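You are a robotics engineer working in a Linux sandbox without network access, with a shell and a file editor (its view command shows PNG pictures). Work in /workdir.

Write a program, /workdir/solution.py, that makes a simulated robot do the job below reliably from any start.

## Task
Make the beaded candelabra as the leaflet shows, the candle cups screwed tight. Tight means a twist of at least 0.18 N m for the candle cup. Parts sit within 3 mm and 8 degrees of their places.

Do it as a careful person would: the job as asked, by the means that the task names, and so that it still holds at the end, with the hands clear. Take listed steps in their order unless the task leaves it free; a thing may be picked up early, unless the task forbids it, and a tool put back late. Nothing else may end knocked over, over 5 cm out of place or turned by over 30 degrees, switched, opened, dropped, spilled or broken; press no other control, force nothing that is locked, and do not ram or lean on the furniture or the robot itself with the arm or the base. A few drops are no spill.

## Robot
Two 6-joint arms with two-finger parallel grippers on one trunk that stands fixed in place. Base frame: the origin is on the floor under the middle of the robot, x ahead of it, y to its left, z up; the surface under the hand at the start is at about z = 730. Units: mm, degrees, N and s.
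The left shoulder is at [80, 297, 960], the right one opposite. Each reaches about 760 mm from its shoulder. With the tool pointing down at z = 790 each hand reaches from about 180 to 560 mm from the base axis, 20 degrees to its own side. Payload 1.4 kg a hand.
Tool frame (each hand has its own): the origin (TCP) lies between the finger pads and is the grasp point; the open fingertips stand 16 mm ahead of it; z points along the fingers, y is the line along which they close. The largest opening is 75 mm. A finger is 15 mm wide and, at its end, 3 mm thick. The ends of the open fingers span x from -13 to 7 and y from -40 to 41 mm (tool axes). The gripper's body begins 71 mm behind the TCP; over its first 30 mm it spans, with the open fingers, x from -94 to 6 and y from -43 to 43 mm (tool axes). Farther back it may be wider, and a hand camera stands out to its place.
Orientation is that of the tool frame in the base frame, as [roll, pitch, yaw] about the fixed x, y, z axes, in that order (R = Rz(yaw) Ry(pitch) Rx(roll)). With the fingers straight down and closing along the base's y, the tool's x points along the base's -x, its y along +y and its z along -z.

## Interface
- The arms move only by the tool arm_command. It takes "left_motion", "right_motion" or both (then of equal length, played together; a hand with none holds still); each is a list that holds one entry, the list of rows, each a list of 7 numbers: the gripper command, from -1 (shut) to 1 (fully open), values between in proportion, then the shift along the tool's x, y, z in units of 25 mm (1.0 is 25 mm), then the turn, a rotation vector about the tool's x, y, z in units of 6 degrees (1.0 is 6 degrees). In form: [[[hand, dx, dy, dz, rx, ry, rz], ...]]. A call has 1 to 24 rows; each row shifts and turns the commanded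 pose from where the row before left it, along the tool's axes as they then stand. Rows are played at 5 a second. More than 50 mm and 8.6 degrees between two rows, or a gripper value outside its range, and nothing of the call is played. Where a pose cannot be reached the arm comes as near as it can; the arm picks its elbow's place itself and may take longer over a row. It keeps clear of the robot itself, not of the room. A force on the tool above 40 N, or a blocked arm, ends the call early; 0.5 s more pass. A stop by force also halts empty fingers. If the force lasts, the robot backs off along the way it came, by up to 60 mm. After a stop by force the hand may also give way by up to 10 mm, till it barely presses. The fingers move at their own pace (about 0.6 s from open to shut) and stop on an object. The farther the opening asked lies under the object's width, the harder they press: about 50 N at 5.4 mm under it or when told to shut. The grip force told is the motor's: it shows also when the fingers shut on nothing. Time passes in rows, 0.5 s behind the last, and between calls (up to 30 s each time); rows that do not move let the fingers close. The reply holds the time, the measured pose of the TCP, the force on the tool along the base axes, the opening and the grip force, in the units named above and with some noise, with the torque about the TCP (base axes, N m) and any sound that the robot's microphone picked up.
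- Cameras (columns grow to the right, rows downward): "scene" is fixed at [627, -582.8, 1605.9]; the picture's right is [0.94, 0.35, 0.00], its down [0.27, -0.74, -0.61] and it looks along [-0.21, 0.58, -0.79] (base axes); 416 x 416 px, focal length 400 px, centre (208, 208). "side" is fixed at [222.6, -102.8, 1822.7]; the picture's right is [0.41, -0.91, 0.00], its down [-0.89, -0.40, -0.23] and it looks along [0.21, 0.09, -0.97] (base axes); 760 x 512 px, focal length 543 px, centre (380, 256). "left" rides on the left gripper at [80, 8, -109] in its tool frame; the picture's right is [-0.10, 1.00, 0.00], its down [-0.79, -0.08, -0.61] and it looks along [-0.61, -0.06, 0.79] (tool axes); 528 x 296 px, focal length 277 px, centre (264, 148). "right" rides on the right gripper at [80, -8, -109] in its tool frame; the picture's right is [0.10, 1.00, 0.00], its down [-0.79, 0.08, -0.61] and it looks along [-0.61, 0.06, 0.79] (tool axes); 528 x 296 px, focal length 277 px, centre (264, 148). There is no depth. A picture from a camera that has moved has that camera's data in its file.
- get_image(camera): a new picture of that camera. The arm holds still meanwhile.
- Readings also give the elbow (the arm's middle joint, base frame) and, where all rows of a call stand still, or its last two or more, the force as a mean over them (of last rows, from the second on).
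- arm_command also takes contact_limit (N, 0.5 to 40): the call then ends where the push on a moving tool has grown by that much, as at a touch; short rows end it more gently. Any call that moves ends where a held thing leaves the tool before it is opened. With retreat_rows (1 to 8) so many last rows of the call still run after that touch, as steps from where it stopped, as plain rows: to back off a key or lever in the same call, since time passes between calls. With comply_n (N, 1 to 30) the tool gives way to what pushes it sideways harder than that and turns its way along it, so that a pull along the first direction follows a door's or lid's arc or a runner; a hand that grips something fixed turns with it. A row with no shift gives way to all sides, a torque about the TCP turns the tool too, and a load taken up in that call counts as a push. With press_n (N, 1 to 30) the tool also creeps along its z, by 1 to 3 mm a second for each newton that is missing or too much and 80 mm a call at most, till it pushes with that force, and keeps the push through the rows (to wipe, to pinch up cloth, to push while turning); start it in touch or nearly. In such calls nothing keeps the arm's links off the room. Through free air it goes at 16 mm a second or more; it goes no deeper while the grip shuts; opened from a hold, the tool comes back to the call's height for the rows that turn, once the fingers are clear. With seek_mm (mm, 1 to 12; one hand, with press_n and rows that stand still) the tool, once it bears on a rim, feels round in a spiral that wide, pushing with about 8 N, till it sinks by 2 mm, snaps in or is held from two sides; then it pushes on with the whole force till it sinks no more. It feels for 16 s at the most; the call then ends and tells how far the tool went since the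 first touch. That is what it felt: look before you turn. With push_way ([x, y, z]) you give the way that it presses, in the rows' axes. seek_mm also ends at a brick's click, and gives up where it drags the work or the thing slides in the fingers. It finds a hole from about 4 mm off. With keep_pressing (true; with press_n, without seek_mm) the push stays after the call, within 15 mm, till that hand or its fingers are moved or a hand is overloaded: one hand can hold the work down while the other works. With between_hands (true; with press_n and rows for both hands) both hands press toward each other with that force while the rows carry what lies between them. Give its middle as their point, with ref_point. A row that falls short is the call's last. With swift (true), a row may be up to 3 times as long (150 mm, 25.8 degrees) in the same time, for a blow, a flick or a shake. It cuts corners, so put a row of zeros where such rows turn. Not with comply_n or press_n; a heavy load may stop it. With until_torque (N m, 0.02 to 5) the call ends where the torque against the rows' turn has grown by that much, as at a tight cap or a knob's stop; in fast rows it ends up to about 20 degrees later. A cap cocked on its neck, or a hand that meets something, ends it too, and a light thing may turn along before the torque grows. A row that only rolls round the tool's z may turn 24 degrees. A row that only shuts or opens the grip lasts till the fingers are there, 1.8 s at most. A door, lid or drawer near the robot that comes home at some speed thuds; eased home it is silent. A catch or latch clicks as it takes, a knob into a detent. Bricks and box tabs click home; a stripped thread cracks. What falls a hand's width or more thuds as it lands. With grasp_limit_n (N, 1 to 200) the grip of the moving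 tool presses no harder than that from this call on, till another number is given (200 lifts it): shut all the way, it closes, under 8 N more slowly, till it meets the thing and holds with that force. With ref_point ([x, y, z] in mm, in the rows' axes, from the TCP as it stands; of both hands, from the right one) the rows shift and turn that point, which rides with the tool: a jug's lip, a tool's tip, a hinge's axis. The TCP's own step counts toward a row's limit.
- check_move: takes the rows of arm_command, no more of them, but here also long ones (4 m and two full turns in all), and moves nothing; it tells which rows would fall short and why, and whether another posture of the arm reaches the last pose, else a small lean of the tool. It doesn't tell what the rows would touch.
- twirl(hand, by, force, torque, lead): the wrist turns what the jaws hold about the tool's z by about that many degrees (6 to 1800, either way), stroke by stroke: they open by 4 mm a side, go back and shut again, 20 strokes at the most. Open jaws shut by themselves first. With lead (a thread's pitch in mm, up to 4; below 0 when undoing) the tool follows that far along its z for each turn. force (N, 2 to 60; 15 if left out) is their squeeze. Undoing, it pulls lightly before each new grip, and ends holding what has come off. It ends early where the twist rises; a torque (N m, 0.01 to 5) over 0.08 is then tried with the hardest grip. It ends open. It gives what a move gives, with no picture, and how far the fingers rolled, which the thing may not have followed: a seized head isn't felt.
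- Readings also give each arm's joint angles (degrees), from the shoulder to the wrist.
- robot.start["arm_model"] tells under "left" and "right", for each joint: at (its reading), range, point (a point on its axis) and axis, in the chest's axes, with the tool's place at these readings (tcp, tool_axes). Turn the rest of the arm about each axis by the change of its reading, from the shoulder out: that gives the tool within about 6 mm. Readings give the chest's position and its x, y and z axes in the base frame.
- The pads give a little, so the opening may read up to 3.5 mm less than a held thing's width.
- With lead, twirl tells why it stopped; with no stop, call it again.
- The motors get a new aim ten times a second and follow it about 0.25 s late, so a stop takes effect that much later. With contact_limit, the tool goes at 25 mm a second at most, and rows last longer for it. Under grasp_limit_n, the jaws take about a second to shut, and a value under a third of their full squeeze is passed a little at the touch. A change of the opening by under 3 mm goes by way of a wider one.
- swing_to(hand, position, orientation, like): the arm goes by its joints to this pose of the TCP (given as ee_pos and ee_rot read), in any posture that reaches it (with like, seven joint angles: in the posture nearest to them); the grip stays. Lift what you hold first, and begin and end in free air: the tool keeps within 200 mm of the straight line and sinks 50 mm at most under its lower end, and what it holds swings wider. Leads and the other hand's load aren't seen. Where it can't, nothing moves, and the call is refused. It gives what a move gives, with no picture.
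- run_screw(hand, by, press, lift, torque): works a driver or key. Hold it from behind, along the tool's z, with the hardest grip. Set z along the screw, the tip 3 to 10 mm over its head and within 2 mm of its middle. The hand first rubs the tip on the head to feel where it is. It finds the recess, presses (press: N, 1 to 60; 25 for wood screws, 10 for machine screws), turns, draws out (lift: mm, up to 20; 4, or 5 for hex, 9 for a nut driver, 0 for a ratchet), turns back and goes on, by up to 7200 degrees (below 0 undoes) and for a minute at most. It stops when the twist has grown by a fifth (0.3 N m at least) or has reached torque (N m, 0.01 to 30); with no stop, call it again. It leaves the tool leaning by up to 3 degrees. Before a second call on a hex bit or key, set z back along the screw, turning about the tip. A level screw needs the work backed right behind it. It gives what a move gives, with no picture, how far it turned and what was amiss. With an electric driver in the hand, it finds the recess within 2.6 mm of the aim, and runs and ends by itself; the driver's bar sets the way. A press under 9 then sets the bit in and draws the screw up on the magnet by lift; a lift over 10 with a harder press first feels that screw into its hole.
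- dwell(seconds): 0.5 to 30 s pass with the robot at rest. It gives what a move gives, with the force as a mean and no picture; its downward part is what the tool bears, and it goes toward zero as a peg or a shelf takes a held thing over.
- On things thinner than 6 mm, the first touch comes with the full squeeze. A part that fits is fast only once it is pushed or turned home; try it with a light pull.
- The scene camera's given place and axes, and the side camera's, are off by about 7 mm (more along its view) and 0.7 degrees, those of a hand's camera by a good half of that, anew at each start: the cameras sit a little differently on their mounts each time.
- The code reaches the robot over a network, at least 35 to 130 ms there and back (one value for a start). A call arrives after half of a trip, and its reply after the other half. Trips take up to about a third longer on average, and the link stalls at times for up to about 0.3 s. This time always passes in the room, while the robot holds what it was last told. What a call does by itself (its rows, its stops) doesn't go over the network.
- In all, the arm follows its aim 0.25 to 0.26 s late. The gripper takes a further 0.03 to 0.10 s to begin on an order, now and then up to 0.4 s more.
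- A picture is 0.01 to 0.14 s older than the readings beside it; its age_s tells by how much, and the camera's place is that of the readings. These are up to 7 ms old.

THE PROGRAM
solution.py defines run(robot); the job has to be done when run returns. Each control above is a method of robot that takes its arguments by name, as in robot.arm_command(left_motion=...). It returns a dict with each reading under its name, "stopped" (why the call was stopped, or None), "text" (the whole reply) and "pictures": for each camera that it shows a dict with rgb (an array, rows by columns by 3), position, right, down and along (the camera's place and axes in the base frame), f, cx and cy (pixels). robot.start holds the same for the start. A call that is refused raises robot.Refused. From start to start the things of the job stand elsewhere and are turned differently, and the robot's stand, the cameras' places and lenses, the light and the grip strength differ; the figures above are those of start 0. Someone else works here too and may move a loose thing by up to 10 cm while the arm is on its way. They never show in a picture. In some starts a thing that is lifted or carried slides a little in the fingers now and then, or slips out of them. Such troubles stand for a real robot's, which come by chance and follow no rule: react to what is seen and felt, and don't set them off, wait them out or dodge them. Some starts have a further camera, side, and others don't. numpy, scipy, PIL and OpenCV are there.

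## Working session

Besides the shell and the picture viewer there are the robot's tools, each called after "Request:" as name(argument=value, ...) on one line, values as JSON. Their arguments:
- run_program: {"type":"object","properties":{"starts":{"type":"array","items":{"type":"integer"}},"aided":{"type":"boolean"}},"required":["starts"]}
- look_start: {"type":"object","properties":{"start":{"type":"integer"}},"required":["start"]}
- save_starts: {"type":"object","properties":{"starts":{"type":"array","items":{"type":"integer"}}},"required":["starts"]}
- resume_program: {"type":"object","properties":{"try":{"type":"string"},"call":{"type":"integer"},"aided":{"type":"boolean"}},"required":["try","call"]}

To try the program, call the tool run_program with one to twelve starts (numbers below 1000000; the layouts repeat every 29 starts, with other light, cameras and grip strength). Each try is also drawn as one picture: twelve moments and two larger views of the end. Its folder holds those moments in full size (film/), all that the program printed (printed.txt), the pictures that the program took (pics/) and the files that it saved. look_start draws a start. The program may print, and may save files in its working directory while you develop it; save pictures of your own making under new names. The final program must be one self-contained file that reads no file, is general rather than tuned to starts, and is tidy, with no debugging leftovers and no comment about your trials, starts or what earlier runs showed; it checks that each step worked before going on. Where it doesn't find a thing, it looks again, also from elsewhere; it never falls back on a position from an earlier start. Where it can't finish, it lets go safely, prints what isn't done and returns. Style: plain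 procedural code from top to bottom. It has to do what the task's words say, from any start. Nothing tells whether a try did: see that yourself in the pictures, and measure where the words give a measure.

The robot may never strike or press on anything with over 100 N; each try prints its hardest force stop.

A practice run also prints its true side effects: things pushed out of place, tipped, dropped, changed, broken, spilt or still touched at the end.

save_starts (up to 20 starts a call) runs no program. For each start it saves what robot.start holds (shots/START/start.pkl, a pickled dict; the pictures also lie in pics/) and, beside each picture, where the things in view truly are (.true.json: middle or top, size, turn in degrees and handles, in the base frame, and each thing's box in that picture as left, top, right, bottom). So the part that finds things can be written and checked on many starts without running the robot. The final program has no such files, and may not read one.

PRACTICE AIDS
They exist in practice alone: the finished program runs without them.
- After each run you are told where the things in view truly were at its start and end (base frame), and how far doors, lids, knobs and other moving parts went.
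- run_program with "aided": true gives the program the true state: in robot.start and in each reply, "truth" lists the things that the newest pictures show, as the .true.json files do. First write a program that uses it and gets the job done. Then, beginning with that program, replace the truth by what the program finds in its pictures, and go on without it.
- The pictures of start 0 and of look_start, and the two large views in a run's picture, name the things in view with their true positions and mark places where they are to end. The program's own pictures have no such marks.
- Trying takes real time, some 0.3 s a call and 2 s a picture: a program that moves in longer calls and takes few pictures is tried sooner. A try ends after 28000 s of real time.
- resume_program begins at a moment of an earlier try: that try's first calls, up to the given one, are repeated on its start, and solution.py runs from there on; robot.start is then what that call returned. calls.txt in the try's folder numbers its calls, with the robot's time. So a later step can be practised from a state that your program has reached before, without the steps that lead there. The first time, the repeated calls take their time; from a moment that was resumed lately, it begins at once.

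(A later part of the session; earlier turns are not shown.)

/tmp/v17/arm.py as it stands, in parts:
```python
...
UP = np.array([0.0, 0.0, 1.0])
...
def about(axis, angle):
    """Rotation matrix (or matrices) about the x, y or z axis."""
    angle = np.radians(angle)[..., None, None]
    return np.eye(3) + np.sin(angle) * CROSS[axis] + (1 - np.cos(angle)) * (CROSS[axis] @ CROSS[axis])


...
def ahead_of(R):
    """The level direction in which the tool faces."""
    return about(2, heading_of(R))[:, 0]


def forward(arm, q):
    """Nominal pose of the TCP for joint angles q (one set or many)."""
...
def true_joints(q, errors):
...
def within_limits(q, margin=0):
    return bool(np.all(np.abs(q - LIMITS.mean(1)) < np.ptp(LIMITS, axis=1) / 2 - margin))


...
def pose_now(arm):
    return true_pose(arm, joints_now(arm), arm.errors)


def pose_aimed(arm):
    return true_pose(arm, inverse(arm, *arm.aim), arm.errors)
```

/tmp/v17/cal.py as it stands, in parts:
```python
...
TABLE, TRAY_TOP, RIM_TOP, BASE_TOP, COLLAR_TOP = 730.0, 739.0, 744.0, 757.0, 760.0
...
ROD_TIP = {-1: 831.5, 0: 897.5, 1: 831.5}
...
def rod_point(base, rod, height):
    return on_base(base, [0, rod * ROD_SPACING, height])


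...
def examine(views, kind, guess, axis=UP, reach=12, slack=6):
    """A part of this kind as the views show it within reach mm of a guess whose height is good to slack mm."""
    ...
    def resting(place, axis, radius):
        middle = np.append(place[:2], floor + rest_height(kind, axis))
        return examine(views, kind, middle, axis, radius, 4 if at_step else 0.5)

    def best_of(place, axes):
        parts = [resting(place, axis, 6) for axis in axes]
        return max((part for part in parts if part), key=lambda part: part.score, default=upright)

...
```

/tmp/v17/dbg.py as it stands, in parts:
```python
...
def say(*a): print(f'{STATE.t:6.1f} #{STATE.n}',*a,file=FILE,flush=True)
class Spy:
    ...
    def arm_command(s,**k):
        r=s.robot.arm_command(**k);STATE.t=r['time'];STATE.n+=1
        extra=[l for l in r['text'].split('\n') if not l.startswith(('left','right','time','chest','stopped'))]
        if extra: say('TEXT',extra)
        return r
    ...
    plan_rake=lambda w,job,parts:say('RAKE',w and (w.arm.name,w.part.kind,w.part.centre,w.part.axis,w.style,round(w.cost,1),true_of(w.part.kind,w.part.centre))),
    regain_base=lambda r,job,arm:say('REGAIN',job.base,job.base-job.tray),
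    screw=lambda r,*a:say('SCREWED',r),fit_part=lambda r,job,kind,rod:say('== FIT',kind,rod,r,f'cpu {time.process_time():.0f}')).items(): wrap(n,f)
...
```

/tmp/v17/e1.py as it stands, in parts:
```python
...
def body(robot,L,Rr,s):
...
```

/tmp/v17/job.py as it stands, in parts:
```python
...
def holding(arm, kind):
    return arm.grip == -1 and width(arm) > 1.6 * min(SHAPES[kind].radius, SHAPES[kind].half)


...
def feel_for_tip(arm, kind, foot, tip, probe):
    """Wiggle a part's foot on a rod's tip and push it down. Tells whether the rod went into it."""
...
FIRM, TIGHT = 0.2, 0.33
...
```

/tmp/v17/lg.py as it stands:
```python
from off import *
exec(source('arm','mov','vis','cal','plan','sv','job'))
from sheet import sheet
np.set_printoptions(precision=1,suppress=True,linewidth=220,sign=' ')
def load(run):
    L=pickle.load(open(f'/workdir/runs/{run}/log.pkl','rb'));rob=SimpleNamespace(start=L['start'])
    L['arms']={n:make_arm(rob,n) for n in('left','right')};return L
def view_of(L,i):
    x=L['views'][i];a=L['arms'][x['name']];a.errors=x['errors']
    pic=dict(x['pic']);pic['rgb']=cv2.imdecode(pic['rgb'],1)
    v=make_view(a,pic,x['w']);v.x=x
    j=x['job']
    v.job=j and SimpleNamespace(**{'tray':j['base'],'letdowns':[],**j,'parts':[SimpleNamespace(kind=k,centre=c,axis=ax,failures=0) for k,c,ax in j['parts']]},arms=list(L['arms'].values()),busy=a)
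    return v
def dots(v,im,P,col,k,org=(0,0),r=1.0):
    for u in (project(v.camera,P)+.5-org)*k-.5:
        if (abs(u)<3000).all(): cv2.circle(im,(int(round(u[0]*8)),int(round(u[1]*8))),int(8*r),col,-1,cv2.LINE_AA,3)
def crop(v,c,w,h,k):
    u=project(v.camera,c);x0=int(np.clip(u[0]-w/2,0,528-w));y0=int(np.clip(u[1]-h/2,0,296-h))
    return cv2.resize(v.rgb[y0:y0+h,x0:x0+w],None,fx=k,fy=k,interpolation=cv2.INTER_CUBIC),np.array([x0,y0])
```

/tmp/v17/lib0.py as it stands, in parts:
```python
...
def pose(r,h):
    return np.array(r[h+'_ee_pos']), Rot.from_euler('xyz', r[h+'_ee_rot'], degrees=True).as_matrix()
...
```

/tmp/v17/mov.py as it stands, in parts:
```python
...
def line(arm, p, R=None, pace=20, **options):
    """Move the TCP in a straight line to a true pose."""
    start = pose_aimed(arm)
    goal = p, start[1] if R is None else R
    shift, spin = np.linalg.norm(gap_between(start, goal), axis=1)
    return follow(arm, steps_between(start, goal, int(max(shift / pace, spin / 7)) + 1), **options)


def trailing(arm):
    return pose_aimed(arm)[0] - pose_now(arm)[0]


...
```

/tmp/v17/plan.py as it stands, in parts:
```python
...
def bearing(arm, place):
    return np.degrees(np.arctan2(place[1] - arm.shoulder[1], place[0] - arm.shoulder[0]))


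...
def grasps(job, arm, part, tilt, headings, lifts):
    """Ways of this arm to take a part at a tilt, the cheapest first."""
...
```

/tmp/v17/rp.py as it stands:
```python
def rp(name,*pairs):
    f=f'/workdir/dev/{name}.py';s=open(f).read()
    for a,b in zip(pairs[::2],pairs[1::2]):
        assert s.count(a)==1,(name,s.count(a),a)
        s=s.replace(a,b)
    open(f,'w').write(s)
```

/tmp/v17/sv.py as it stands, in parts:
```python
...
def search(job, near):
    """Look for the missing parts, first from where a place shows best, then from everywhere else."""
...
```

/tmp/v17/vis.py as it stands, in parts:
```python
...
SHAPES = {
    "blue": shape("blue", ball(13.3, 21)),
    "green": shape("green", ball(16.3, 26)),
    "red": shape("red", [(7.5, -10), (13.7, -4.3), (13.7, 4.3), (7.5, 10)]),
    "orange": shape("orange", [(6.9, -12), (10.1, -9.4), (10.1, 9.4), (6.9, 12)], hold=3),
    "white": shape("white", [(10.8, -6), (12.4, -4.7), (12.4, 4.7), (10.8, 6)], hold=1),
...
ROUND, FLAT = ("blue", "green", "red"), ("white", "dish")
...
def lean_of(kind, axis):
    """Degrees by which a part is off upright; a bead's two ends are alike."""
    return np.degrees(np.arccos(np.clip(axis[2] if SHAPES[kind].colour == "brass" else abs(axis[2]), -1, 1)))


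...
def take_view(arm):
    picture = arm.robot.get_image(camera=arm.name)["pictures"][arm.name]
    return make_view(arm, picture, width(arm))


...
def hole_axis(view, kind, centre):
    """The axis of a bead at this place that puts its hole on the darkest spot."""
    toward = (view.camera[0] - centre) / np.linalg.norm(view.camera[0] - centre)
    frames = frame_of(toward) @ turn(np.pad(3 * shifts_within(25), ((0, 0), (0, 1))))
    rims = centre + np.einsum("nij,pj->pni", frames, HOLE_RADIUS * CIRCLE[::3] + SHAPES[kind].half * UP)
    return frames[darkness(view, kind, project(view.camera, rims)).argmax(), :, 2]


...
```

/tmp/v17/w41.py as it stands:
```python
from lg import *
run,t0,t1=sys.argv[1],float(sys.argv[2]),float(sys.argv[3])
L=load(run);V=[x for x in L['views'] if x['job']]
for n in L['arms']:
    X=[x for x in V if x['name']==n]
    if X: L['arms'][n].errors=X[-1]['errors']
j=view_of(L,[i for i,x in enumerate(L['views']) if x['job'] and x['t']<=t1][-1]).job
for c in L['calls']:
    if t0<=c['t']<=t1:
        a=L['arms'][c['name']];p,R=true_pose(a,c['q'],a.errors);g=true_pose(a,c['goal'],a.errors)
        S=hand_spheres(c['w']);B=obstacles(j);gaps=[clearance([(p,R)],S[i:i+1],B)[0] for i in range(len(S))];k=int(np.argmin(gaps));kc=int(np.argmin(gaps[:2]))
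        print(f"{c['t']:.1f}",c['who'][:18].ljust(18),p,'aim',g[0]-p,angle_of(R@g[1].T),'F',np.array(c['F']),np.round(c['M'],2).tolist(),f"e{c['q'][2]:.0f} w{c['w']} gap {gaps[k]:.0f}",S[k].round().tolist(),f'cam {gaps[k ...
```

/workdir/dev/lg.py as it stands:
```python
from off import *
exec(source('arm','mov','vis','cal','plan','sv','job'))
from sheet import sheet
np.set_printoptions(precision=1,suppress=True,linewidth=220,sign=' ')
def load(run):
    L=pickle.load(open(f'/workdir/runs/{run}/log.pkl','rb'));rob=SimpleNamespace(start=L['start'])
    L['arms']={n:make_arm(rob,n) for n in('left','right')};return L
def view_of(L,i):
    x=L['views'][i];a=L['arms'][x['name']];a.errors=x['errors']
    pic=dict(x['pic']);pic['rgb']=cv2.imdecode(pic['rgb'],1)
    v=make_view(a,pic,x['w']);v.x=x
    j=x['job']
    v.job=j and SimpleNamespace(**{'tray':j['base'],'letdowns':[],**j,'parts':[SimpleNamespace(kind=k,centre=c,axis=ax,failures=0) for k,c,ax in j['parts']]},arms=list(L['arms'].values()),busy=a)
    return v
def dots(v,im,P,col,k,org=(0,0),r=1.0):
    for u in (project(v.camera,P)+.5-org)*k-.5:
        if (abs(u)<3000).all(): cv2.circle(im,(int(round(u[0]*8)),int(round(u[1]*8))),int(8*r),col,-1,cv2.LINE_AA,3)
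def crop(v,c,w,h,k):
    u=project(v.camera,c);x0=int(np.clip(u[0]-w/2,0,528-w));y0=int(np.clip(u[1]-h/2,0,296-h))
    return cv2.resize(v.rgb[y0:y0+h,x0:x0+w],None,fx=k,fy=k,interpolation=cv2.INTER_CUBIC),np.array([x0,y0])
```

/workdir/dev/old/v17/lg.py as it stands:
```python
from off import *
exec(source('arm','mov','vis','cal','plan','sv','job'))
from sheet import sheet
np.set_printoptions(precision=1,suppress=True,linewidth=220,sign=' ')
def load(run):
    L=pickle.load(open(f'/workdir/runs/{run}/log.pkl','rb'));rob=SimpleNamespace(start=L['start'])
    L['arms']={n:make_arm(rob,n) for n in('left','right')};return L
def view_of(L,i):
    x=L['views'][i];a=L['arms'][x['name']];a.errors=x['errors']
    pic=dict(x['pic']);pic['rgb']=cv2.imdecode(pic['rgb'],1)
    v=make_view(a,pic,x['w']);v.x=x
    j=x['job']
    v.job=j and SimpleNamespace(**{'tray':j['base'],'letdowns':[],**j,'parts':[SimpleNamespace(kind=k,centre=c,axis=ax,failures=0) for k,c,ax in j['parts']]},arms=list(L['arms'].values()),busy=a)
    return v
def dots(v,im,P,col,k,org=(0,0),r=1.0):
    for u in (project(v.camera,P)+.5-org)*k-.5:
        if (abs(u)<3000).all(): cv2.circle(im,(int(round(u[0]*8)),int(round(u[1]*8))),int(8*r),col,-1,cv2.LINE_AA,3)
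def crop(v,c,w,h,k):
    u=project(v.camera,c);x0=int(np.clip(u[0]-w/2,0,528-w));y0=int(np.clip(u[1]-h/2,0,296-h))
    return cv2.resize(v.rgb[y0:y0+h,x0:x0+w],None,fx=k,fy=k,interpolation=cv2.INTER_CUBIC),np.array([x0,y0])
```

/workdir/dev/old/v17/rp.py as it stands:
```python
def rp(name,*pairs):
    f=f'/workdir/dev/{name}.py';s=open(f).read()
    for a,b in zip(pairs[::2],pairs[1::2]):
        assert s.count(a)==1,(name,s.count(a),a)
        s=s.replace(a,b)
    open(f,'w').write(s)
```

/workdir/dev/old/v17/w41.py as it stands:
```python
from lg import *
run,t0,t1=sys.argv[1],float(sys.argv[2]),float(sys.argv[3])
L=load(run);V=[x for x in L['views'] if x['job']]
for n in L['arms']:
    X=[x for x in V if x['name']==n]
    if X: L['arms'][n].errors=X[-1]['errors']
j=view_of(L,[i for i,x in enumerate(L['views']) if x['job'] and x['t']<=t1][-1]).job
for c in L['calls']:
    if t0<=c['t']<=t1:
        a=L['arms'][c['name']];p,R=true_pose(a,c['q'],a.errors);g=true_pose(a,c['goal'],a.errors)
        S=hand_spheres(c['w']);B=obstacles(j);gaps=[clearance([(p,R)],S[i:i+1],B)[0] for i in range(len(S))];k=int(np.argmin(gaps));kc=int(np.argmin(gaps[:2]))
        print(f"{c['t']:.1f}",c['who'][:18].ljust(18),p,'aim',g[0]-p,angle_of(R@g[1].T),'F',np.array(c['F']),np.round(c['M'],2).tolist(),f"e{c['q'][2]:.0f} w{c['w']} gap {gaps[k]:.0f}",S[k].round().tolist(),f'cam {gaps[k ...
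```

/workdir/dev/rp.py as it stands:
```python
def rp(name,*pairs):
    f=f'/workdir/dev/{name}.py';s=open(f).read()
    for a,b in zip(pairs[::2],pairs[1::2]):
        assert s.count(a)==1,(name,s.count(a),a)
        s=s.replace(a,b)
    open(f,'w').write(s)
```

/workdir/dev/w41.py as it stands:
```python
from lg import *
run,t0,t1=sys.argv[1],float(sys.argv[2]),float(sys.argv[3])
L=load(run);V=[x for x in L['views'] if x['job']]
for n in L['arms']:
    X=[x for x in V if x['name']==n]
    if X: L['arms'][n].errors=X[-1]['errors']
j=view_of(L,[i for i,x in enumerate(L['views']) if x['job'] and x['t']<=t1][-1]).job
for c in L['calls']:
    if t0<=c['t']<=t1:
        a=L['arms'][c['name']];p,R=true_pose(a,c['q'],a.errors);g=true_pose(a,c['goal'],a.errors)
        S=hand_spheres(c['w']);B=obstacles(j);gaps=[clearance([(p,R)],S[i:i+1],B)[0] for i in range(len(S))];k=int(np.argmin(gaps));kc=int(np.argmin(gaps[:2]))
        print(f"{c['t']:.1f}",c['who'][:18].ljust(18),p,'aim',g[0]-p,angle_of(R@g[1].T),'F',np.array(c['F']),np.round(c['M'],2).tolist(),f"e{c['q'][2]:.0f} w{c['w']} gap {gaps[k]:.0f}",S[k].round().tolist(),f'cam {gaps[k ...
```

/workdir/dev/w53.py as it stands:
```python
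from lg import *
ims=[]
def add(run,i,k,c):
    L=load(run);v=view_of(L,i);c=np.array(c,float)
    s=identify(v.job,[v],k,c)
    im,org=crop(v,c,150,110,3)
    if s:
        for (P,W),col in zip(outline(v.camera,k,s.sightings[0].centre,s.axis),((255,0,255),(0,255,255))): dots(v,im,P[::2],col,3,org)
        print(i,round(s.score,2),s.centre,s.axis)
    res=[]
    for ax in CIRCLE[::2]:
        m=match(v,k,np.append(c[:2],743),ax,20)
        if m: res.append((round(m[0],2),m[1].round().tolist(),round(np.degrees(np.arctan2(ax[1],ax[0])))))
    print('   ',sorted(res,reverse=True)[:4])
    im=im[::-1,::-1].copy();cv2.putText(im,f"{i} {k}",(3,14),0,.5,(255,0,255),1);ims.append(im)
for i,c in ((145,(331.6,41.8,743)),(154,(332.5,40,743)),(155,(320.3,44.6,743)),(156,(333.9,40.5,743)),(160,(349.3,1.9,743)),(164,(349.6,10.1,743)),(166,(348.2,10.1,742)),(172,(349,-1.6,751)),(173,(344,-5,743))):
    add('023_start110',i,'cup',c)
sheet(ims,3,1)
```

```bash
cd /workdir; python3 - <<'EOF'
import glob,re
for kind in ('cup','dish'):
  for val in('True','False'):
    X=[]
    for f in sorted(glob.glob('runs/02[0-3]*/out.txt')):
        for l in open(f):
            m=re.search(rf'FEEL {kind} {val} \[(.*?)\] F \[(.*)\]',l)
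            if m: X.append((*map(float,m[1].split()),f[14:17].strip('/o')))
    print(kind,val,len(X),[ (x[2],round((x[0]**2+x[1]**2)**.5,1)) for x in sorted(X,key=lambda x:x[2])] if val=='True' else sorted(X,key=lambda x:x[2]))
EOF
python3 dev/w41.py 023_start107 521 540 | cut -c1-150
```

```text
cup True 33 [(-8.9, 1.7), (-8.9, 0.9), (-8.6, 1.5), (-8.5, 0.8), (-8.5, 1.1), (-8.4, 0.6), (-8.4, 1.5), (-8.2, 1.0), (-8.1, 0.2), (-8.0, 1.8), (-7.9, 0.9), (-7.9, 0.9), (-7.9, 1.4), (-7.9, 1.4), (-7.9, 1.7), (-7.8, 2.8), (-7.7, 0.6), (-7.7, 1.7), (-7.7, 0.5), (-7.4, 0.7), (-7.2, 0.4), (-7.1, 0.4), (-7.1, 0.6), (-7.1, 1.1), (-7.0, 1.1), (-6.9, 1.2), (-6.9, 1.1), (-6.6, 2.0), (-6.4, 1.2), (-6.2, 0.7), (-6.2, 0.2), (-6.2, 1.8), (-6.1, 0.1)]
cup False 7 [(2.0, 0.1, -10.2, '107'), (1.1, 0.4, -10.0, '107'), (1.6, -1.1, -9.8, '109'), (0.3, 1.4, -3.2, '108'), (-0.5, 0.1, -2.1, '108'), (-0.5, 0.1, -1.6, '108'), (4.5, 0.4, 0.2, '104')]
dish True 36 [(-13.9, 1.3), (-13.6, 1.2), (-13.5, 1.3), (-13.4, 1.0), (-13.4, 0.5), (-13.4, 1.6), (-13.2, 0.9), (-13.1, 2.9), (-12.8, 0.5), (-12.8, 1.0), (-12.7, 1.3), (-12.7, 0.9), (-12.4, 0.5), (-12.4, 0.3), (-12.1, 1.2), (-12.1, 1.5), (-11.6, 5.3), (-11.5, 2.0), (-11.5, 1.9), (-11.5, 1.4), (-11.3, 1.2), (-11.3, 0.5), (-11.2, 1.6), (-11.2, 0.5), (-10.6, 0.2), (-10.6, 0.6), (-10.6, 0.9), (-10.5, 1.6), (-10.2, 1.0), (-10.2, 0.9), (-10.2, 2.1), (-10.1, 1.0), (-10.0, 2.1), (-9.8, 1.4), (-9.6, 0.4), (-9.5, 0.7)]
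dish False 10 [(0.3, 0.4, -3.5, '110'), (-0.2, 1.9, -3.0, '104'), (4.5, 0.2, -2.4, '104'), (1.1, 0.5, -2.1, '111'), (5.6, 0.4, -1.7, '104'), (3.0, 0.9, -1.6, '100'), (2.8, 0.2, -1.5, '111'), (10.4, 0.9, -1.4, '104'), (3.1, 0.7, -0.5, '102'), (2.7, 0.3, -0.4, '110')]
521.2 thread<fit_part    [ 526.7   21.4  875.7] aim [ 1.6  0.5 -2.5] [-0.1 -0.2 -0.1] F [-3.2 -1.8  0.1] [0.02, -0.03, -0.04] e70 w25.6 gap 25 [-4.0, 
522.3 steer<feel_for_tip [ 526.8   20.8  868.3] aim [ 1.6  1.1 -2.3] [-0.2  0.  -0.1] F [-3.1 -1.2 -0.3] [-0.03, 0.04, -0.01] e70 w25.6 gap 21 [-4.0, 
523.1 steer<feel_for_tip [ 527.9   20.3  865.4] aim [ 0.7  2.2 -3.1] [-0.2  0.1 -0.1] F [-0.5  0.5  0.6] [-0.01, 0.01, 0.0] e70 w25.6 gap 19 [-4.0, -2
526.3 feel_for_tip<threa [ 527.1   23.1  857.1] aim [ 0.1  0.1 -3.6] [ 0.1 -0.2 -0. ] F [-3.4 -1.9 -0.8] [0.03, -0.07, 0.03] e72 w25.6 gap 15 [4.0, -1
527.4 feel_for_tip<threa [ 528.6   22.2  851.3] aim [-0.   0.3 -5. ] [-0.1 -0.4  0.1] F [-3.5 -2.2  3.7] [-0.16, 0.12, 0.01] e72 w25.6 gap 10 [4.0, 15
529.0 thread<fit_part    [ 526.6   21.5  873.8] aim [ 1.9  0.6 -0.6] [-0.1  0.1  0.2] F [-0.1  0.9 -1. ] [0.04, 0.02, 0.01] e69 w25.6 gap 24 [-4.0, -2
529.7 steer<thread       [ 526.9   21.   873.5] aim [ 1.9  0.9 -0.4] [-0.1  0.1  0.1] F [-0.2  0.9 -1.1] [-0.01, -0.01, 0.01] e69 w25.6 gap 24 [-4.0, 
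531.1 steer<feel_for_tip [ 522.8   20.3  868.9] aim [ 2.3  1.2 -0.7] [-0.3  0.4  0.1] F [ 2.8  3.1 -1. ] [0.01, 0.02, 0.0] e71 w25.6 gap 22 [-4.0, -23
531.9 steer<feel_for_tip [ 524.    20.9  867.2] aim [ 1.7  1.  -3.2] [-0.1  0.1  0.2] F [-0.2  0.5  0.8] [-0.01, 0.06, 0.01] e71 w25.6 gap 22 [-4.0, -
535.1 feel_for_tip<threa [ 523.3   22.   857.4] aim [ 1.   0.8 -2.3] [ 0.1 -0.1  0.1] F [-3.3 -2.7 -0.7] [0.0, 0.01, -0.01] e73 w25.6 gap 15 [4.0, -15
536.3 feel_for_tip<threa [ 524.9   21.7  851.6] aim [ 0.5  0.1 -3.7] [ 0.  -0.2  0.1] F [ 1.8  1.6  3.8] [-0.21, 0.32, 0.02] e73 w25.6 gap 10 [4.0, 15
537.8 thread<fit_part    [ 510.1   16.4  857.9] aim [ 14.8   5.4  15.3] [-1.2  4.1 -0.1] F [ -0.2   0.  -11.1] [0.52, -0.09, -0.01] e71 w25.6 gap 16 [
538.8 steer<thread       [ 518.4   25.7  873.1] aim [ 8.7 -5.3  2.6] [ 1.7  2.9  0.1] F [ -7.8  -5.2 -14. ] [0.86, 0.25, 0.03] e62 w26.0 gap 26 [4.0, 
```

```bash
cd /workdir/dev; python3 - <<'EOF'
from rp import rp
rp('arm','''STRAIGHT_ELBOW = np.degrees(np.arctan2(60, 245))
''','''STRAIGHT_ELBOW = np.degrees(np.arctan2(60, 245))
HAND_CAMERA = np.array([87.0, 0, -119])
''',
'''def joints_for(arm, p, R, margin=0):''','''def room_behind(p, R):
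    """How far the hand can be drawn toward the robot before its camera meets the robot's body."""
    return (p + R @ HAND_CAMERA)[0] - 188


def joints_for(arm, p, R, margin=0):''',
'''            return q if within_limits(q, margin) and within_limits(true_joints(q, arm.errors), margin) else None
''','''            free = within_limits(q, margin) and within_limits(true_joints(q, arm.errors), margin)
            return q if free and room_behind(*forward(arm, q)) > 2 * margin else None
''')
rp('mov','''    """Draw the hand up and back into free air, or further back where it can't rise."""
    p, R = pose_aimed(arm)
    goals = [p + up * UP - (back + more) * ahead_of(R) for more in (0, 15, 30)] + [p - (back + 20) * ahead_of(R)]
''','''    """Draw the hand up and back into free air, or in the nearest such way that the arm allows."""
    p, R = pose_aimed(arm)
    ways = [(up, back), (up, back + 15), (up, back + 30), (0, back + 20), (up, 0)]
    goals = [p + rise * UP - retreat * ahead_of(R) for rise, retreat in ways]
''',
'''def width(arm):
    return arm.reply[arm.name + "_width"]
''','''def width(arm):
    return arm.reply[arm.name + "_width"]


def force_on(arm):
    return np.array(arm.reply[arm.name + "_wrist_force"])
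''')
rp('plan','''    return p + 40 * UP - 15 * ahead_of(R), R
''','''    return p + 40 * UP - np.clip(room_behind(p, R) - 10, 0, 15) * ahead_of(R), R
''',
'''            for way in itertools.islice(grasps(job, arm, part, tilt, headings, (0, 2, 5, 8, 11, 13.5)), 4 if lying else 1):
''','''            ways = grasps(job, arm, part, tilt, headings, (0, 2, 5, 8, 11, 13.5))
            for way in itertools.islice(ways, 4 if lying else 1):
''',
'''            foot = -R @ held.axis
            askew = 1 - (foot[0] if held.kind == "cup" or held.kind == "dish" else abs(foot[0]))
            ways.append((cost + 4 * askew * (abs(foot[2]) < 0.5) + (swerve / 60) ** 2 + abs(spot[1]) / 80
                         + abs(spot[0] - 390) / 150, spot, R))
''','''            # A part that comes to lie is best stood up later if its foot points away from a shoulder.
            foot = -R @ held.axis
            away = np.array([foot @ about(2, bearing(other, spot))[:, 0] for other in job.arms])
            askew = 1 - (away if SHAPES[held.kind].colour == "brass" else np.abs(away)).max()
            ways.append((cost + 8 * askew * (abs(foot[2]) < 0.5) + (swerve / 60) ** 2 + abs(spot[1]) / 80
                         + abs(spot[0] - 390) / 150, spot, R))
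''')
rp('cal','''def identify(job, views, kind, guess, reach=12):
    """A part resting near a guess: upright if it clearly looks so, else in the lie that fits best."""''',
'''def identify(job, views, kind, guess, lie=UP):
    """A part resting near a guess: upright or in the expected lie, unless another lie clearly fits better."""''',
'''        parts = [resting(place, axis, 6) for axis in axes]
        return max((part for part in parts if part), key=lambda part: part.score, default=upright)

    upright = resting(guess, UP, reach)
    if upright is None or upright.score < 0.25:
''','''        parts = [resting(place, axis, 12 if kind == "cup" else 6) for axis in axes]
        return max((part for part in parts if part), key=lambda part: part.score, default=first)

    first = resting(guess, lie, 12)
    if first is None or first.score < 0.25:
''',
'''    views = [s.view for s in upright.sightings[:3]]
    if kind in ROUND:
        axes += [hole_axis(s.view, kind, s.centre) for s in upright.sightings[:3]]
    best = best_of(upright.centre, axes)
''','''    views = [s.view for s in first.sightings[:3]]
    if kind in ROUND:
        axes += [hole_axis(s.view, kind, s.centre) for s in first.sightings[:3]]
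    best, plain = best_of(first.centre, axes), best_of(first.centre, [UP, lie])
''',
'''    return best if best.score > best_of(upright.centre, [UP]).score + 0.05 and lean_of(kind, best.axis) > 13 else upright
''','''    if best.score > plain.score + 0.05 and lean_of(kind, best.axis) > 13:
        return best
    return first if plain.axis is lie else plain
''',
'''    collars = [] if base is None else [examine(views, "collar", rod_point(base, rod, COLLAR_TOP - 1.5)) for rod in ROD_TIP]
    if not collars or not all(collar and collar.score > 0.4 for collar in collars):
''','''    if base is None:
        return False
    collars = [examine(views, "collar", rod_point(base, rod, COLLAR_TOP - 1.5)) for rod in ROD_TIP]
    if not all(collar and collar.score > 0.4 for collar in collars):
''')
rp('sv','identify(job, [take_view(arm)], part.kind, part.centre)','identify(job, [take_view(arm)], part.kind, part.centre, part.axis)')
rp('job','''            break
    return np.linalg.norm(pose_now(arm)[0] - p) < 6
''','''            break
    # Fingertips that bear hard on the floor wouldn't slide shut.
    for _ in range(3):
        if force_on(arm)[2] > 10:
            line(arm, pose_aimed(arm)[0] + UP)
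    return np.linalg.norm(pose_now(arm)[0] - p) < 6
''',
'''    # For a flat part, and after a miss, the fingertips go down to the floor and a little farther.
    deeper = (2 if part.kind in FLAT else min(seen.failures, 2)) * (ahead_of(pose[1]) - 1.5 * UP)
''','''    # For a flat part, and after a miss, the fingertips go a little farther, and lower where the arm is soft.
    softness = np.interp(np.hypot(*(seen.centre - arm.shoulder)[:2]), [330, 520], [0, 1.5])
    deeper = (2 if part.kind in FLAT else min(seen.failures, 2)) * (ahead_of(pose[1]) - softness * UP)
''',
'''    deep_enough = 3.5 < -off[2] < 9.5 if kind == "cup" else -off[2] > 7
    return holding(arm, kind) and deep_enough and np.hypot(*off[:2]) < 6.5
''','''    return holding(arm, kind) and -off[2] > (3.5 if kind == "cup" else 7) and np.hypot(*off[:2]) < 6.5


def caught(arm):
    """Whether the held part withstands a light pull upward, as a cup does whose thread has taken."""
    p = pose_aimed(arm)[0]
    line(arm, np.append(p[:2], pose_now(arm)[0][2] + 10), pace=5)
    if trailing(arm)[2] < 6:
        return False
    line(arm, p, pace=5)
    return True
''',
'''about(2, heading) @ [*probe, 0]):''','''about(2, heading) @ [*probe, 0]) or caught(arm):''',
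'''        force, moment = (np.array(arm.reply[arm.name + name]) for name in ("_wrist_force", "_moment"))
        if (moment - np.cross(about(2, heading) @ offset / 1000, force))[2] > TIGHT:
''','''        lever = about(2, heading) @ offset / 1000
        if arm.reply[arm.name + "_moment"][2] - np.cross(lever, force_on(arm))[2] > TIGHT:
''',
'for attempt in range(20):','for attempt in range(30):')
EOF
cd ..; sed -i 's/s=identify(v.job,\[v\],k,c)/s=identify(v.job,[v],k,c,*ax0)/; s/def add(run,i,k,c):/def add(run,i,k,c,*ax0):/' dev/w53.py
python3 - <<'EOF'
s=open('dev/w53.py').read()
s=s.replace("    add('023_start110',i,'cup',c)","    add('023_start110',i,'cup',c,*([about(2,{160:180,164:180,166:195,172:215,173:225}.get(i,165))[:,0]] if len(sys.argv)>1 else []))")
s=s[:s.index('    res=[]')]+s[s.index('    im=im[::-1'):]
open('dev/w53.py','w').write(s)
EOF
python3 dev/w53.py; python3 dev/w53.py 1; cat dev/t4.py; cat dev/t7.py
```

```text
145 0.77 [ 333.6   40.1  743. ] [-1.   0.3  0. ]
154 0.91 [ 331.8   41.3  743.3] [-1.   0.3  0. ]
155 0.89 [ 334.    40.5  743. ] [-1.   0.3  0. ]
156 0.81 [ 332.6   37.2  742.5] [-1.  0.  0.]
164 0.82 [ 348.     9.9  742.9] [-1.  -0.3  0. ]
166 0.83 [ 342.6   12.9  742.9] [ 1.   0.3  0. ]
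172 0.78 [343.4  -5.3 743.1] [-0.7 -0.7  0. ]
173 0.91 [340.1  -7.3 743.4] [-0.7 -0.7  0. ]
145 0.79 [ 333.6   40.2  743. ] [-1.   0.3  0. ]
154 0.88 [ 336.4   40.4  742.9] [-1.   0.3  0. ]
155 0.89 [ 334.1   40.5  743. ] [-1.   0.3  0. ]
156 0.81 [ 333.3   39.1  743. ] [-1.   0.3  0. ]
160 0.81 [ 346.7   12.9  743.2] [-1.  0.  0.]
164 0.78 [ 348.7   11.5  743. ] [-1.  0.  0.]
166 0.87 [ 352.8   12.9  743.1] [-1.  0.  0.]
172 0.84 [344.9  -5.3 742.9] [-0.8 -0.6  0. ]
173 0.86 [345.2  -3.5 742.9] [-0.7 -0.7  0. ]
from off import *
exec(source('arm','mov','vis','cal','plan','sv','job'))
np.set_printoptions(precision=0,suppress=True,linewidth=200)
from multiprocessing import Pool
B=pickle.load(open('dev/bases.pkl','rb'))
def one(s):
    st,T=common.load(s);rob=SimpleNamespace(start=st);A=[make_arm(rob,n) for n in('left','right')]
    base=np.array([*B[s],0.]);P=[(NAME[x['name'][:4]],np.array(x['centre'])) for x in T]
    job=SimpleNamespace(arms=A,busy=None,failed_poses=[],base=base,tray=base,leaflet=np.array([165,-150,130]),stacks={r:[] for r in ROD_TIP},parts=[SimpleNamespace(kind=k,centre=c,axis=UP,failures=0) for k,c in P])
    if s in S009: job.leaflet=pickle.load(open(f'runs/009_start{s}/cal.pkl','rb'))[3]
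    o=[];t=time.time()
    for part in [p for p in job.parts if hemmed_in(job,p)]:
        w=plan_shift(job,[part]);o.append(f'HEMMED {part.kind} {off_base(base,part.centre)} {w and (w.tilt,w.lift,round(w.cost))}')
        if w:
            job.parts=[p for p in job.parts if p is not w.part];p,R=w.pose;held=SimpleNamespace(kind=part.kind,centre=(w.part.centre-p)@R,axis=UP@R,tilt=w.tilt)
            p,R=plan_put(job,w.arm,held);w.part.centre=p+R@held.centre;job.parts.append(w.part)
    for kind,rod in STEPS[:15+sum(p.kind=='cup' for p in job.parts)]:
        for n in range(3):
            w=plan_take(job,kind,rod)
            if w is None: o.append(f'NONE {kind} {[off_base(base,p.centre) for p in job.parts if p.kind==kind]}');break
            job.parts=[p for p in job.parts if p is not w.part];job.busy=w.arm
            if w.onto:
                if w.cost>4 or w.lift: o.append(f"{kind}{w.tilt}^{w.lift}/{w.cost:.0f}{off_base(base,w.part.centre)}")
                break
            p,R=w.pose;held=SimpleNamespace(kind=kind,centre=(w.part.centre-p)@R,axis=UP@R,tilt=w.tilt);o.append(f'[shift {kind} t{w.tilt}^{w.lift} {w.cost:.0f} {off_base(base,w.part.centre)}]')
            p,R=plan_put(job,w.arm,held);w.part.centre=p+R@held.centre;job.parts.append(w.part)
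        job.stacks[rod].append(kind)
    return f'{s} {B[s]} {time.time()-t:.0f}s '+' '.join(o)
for r in Pool(2).map(one,range(29)): print(r)
exec(open('dev/t6.py').read().split('def one')[0])
def one(s):
    st,T=common.load(s);rob=SimpleNamespace(start=st);A=[make_arm(rob,n) for n in('left','right')]
    base=np.array([*B[s],0.]);P=[(NAME[x['name'][:4]],np.array(x['centre'])) for x in T]
    job=SimpleNamespace(arms=A,busy=None,failed_poses=[],base=base,tray=base,leaflet=LF.get(s,np.array([175,-190,160])),stacks={r:[] for r in ROD_TIP},parts=[SimpleNamespace(kind=k,centre=c,axis=UP,failures=0) for k,c in P])
    o=[]
    for p in job.parts:
        r=min(np.hypot(*(p.centre-a.shoulder)[:2]) for a in A)
        if r>675:
            res=[];t=time.time()
            for e in E[:10]:
                for a,x in zip(A,e): a.errors=x
                w=plan_rake(job,[p]);res.append('--' if w is None else f'{w.style}e{joints_for(w.arm,*rake_poses(w.arm,p,*w.style)[2])[2]:.0f}'.replace(' ',''))
            o.append(f'{s} {p.kind} r{r:.0f} {time.time()-t:.0f}s '+' '.join(res))
    return o
for r in Pool(2).map(one,[3,5,6,11,16,21,15,10]):
    for x in r: print(x)
```

```bash
cd /workdir; cat > dev/w54.py <<'EOF'
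from lg import *
import glob
X=[]
for run in sorted(glob.glob('/workdir/runs/023_*')):
    L=load(run.split('/')[-1]);V=[x for x in L['views'] if x['job']];C=L['calls']
    for b,c in zip(C,C[1:]):
        if c['who'].startswith('thread<') and b['who'].startswith('feel_for'):
            a=L['arms'][c['name']];X.append((round(forward(a,c['goal'])[0][2]-forward(a,c['q'])[0][2],1),round(c['q'][2])))
print(sorted(X))
EOF
python3 dev/w54.py | sed 's/np.float64//g'
```

```text
[((-2.4), 60), ((-0.8), 57), ((-0.6), 69), ((-0.6), 73), ((-0.2), 63), ((0.4), 69), ((0.5), 62), ((0.5), 66), ((0.6), 56), ((0.6), 65), ((0.8), 41), ((1.2), 48), ((1.5), 49), ((1.6), 74), ((2.5), 38), ((2.5), 68), ((2.5), 100), ((2.8), 77), ((3.0), 67), ((3.4), 68), ((3.4), 76), ((3.5), 45), ((3.5), 100), ((3.6), 60), ((3.7), 51), ((3.7), 78), ((3.8), 55), ((3.9), 96), ((4.0), 47), ((4.0), 70), ((4.0), 74), ((4.2), 55), ((4.2), 72), ((4.5), 54), ((5.0), 73), ((5.3), 60), ((15.5), 71)]
```

```bash
cd /workdir/dev; python3 - <<'EOF'
from rp import rp
rp('job','''def caught(arm):
    """Whether the held part withstands a light pull upward, as a cup does whose thread has taken."""
    p = pose_aimed(arm)[0]
    line(arm, np.append(p[:2], pose_now(arm)[0][2] + 10), pace=5)
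    if trailing(arm)[2] < 6:
''','''def caught(arm):
    """Whether the held cup withstands a light pull upward, because its thread has taken."""
    p = pose_aimed(arm)[0]
    line(arm, np.append(p[:2], pose_now(arm)[0][2] + 14), pace=5)
    if trailing(arm)[2] < 8.5:
''',
'''        if feel_for_tip(arm, held.kind, foot, tip, about(2, heading) @ [*probe, 0]) or caught(arm):
            return True
''','''        if feel_for_tip(arm, held.kind, foot, tip, about(2, heading) @ [*probe, 0]):
            return True
        if held.kind == "cup" and caught(arm):
            return True
''')
EOF
cd ..; time python3 dev/t4.py 2>&1 | cut -c1-250
```

```text
0 (np.float64(532.0), np.float64(44.0)) 9s dish43^0/5[100.  15. 744.]
1 (np.float64(531.0), np.float64(-56.0)) 9s red43^0/5[115.  46. 749.] blue38^0/5[-149.  236.  743.]
2 (np.float64(531.0), np.float64(-55.0)) 8s 
3 (np.float64(532.0), np.float64(45.0)) 8s HEMMED orange [ 262. -244.  742.] None NONE orange [array([ 262., -244.,  742.])]
4 (530, -55) 8s 
5 (np.float64(531.0), np.float64(-55.0)) 8s HEMMED white [212. 265. 736.] (53, 0, 5)
6 (np.float64(532.0), np.float64(46.0)) 10s HEMMED dish [222. 252. 735.] (50, 0, 9) [shift cup t43^0 1 [117. -81. 757.]]
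7 (np.float64(531.0), np.float64(-56.0)) 9s green32^0/4[  22. -319.  743.]
8 (530, -55) 9s dish50^0/4[ 89.  76. 744.]
9 (np.float64(531.0), np.float64(44.0)) 10s [shift cup t32^0 0 [  86. -111.  757.]]
10 (530, -5) 8s 
11 (np.float64(531.0), np.float64(45.0)) 10s dish47^0/5[209. 248. 735.] [shift cup t32^0 0 [  77. -178.  757.]]
12 (np.float64(530.0), np.float64(47.0)) 9s green38^0/8[115. -23. 752.]
13 (np.float64(531.0), np.float64(47.0)) 10s [shift cup t43^0 1 [115. -68. 757.]]
14 (np.float64(532.0), np.float64(-54.0)) 8s 
15 (np.float64(531.0), np.float64(96.0)) 11s green43^0/8[  58. -317.  746.] [shift cup t53^0 4 [ 195. -248.  748.]]
16 (np.float64(531.0), np.float64(44.0)) 12s HEMMED blue [112. -10. 749.] (38, 2, 3) HEMMED orange [234. 258. 742.] (53, 8, 16) white47^0/4[ 207. -291.  736.] [shift cup t32^0 0 [  45. -342.  748.]]
17 (np.float64(580.0), np.float64(-4.0)) 8s HEMMED cup [ 96. -37. 757.] (47, 0, 1) orange43^0/4[-150.  -28.  742.]
18 (np.float64(532.0), np.float64(45.0)) 9s 
19 (np.float64(530.0), np.float64(95.0)) 12s blue32^0/4[ 95. -33. 749.] [shift cup t32^0 0 [ -39. -358.  748.]]
20 (np.float64(531.0), np.float64(-55.0)) 8s red38^0/5[-149.   23.  740.]
21 (np.float64(581.0), np.float64(-4.0)) 9s HEMMED blue [106. -28. 749.] (53, 2, 8) HEMMED green [ 110. -318.  743.] (38, 8, 8) white47^0/6[ 87.  28. 745.]
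22 (np.float64(531.0), np.float64(94.0)) 10s blue38^0/6[ 72. -20. 749.]
23 (530, -55) 11s blue32^0/5[  36. -319.  740.]
24 (np.float64(532.0), np.float64(46.0)) 13s [shift cup t47^0 1 [ 190. -275.  748.]]
25 (530, 45) 10s white38^0/5[114. -23. 745.]
26 (np.float64(582.0), np.float64(146.0)) 8s red53^0/4[  78. -183.  749.]
27 (np.float64(531.0), np.float64(-4.0)) 12s blue38^0/5[-103. -279.  749.]
28 (530, -5) 12s red43^0/4[107.  -4. 749.]
real	2m32.904s
user	4m25.794s
sys	0m0.243s
```

```bash
cd /workdir; python3 - <<'EOF'
s=open('dev/dbg.py').read()
s=s.replace("if not l.startswith(('left','right','time','chest','stopped'))","if not l.startswith(('left','right','time','chest','stopped','stops so far'))")
s=s.replace("    regain_base=","    caught=lambda r,arm:say(' CAUGHT',r,trailing(arm)),\n    regain_base=")
open('dev/dbg.py','w').write(s)
EOF
python3 dev/mk.py dbg
```

```text
1958 lines
```

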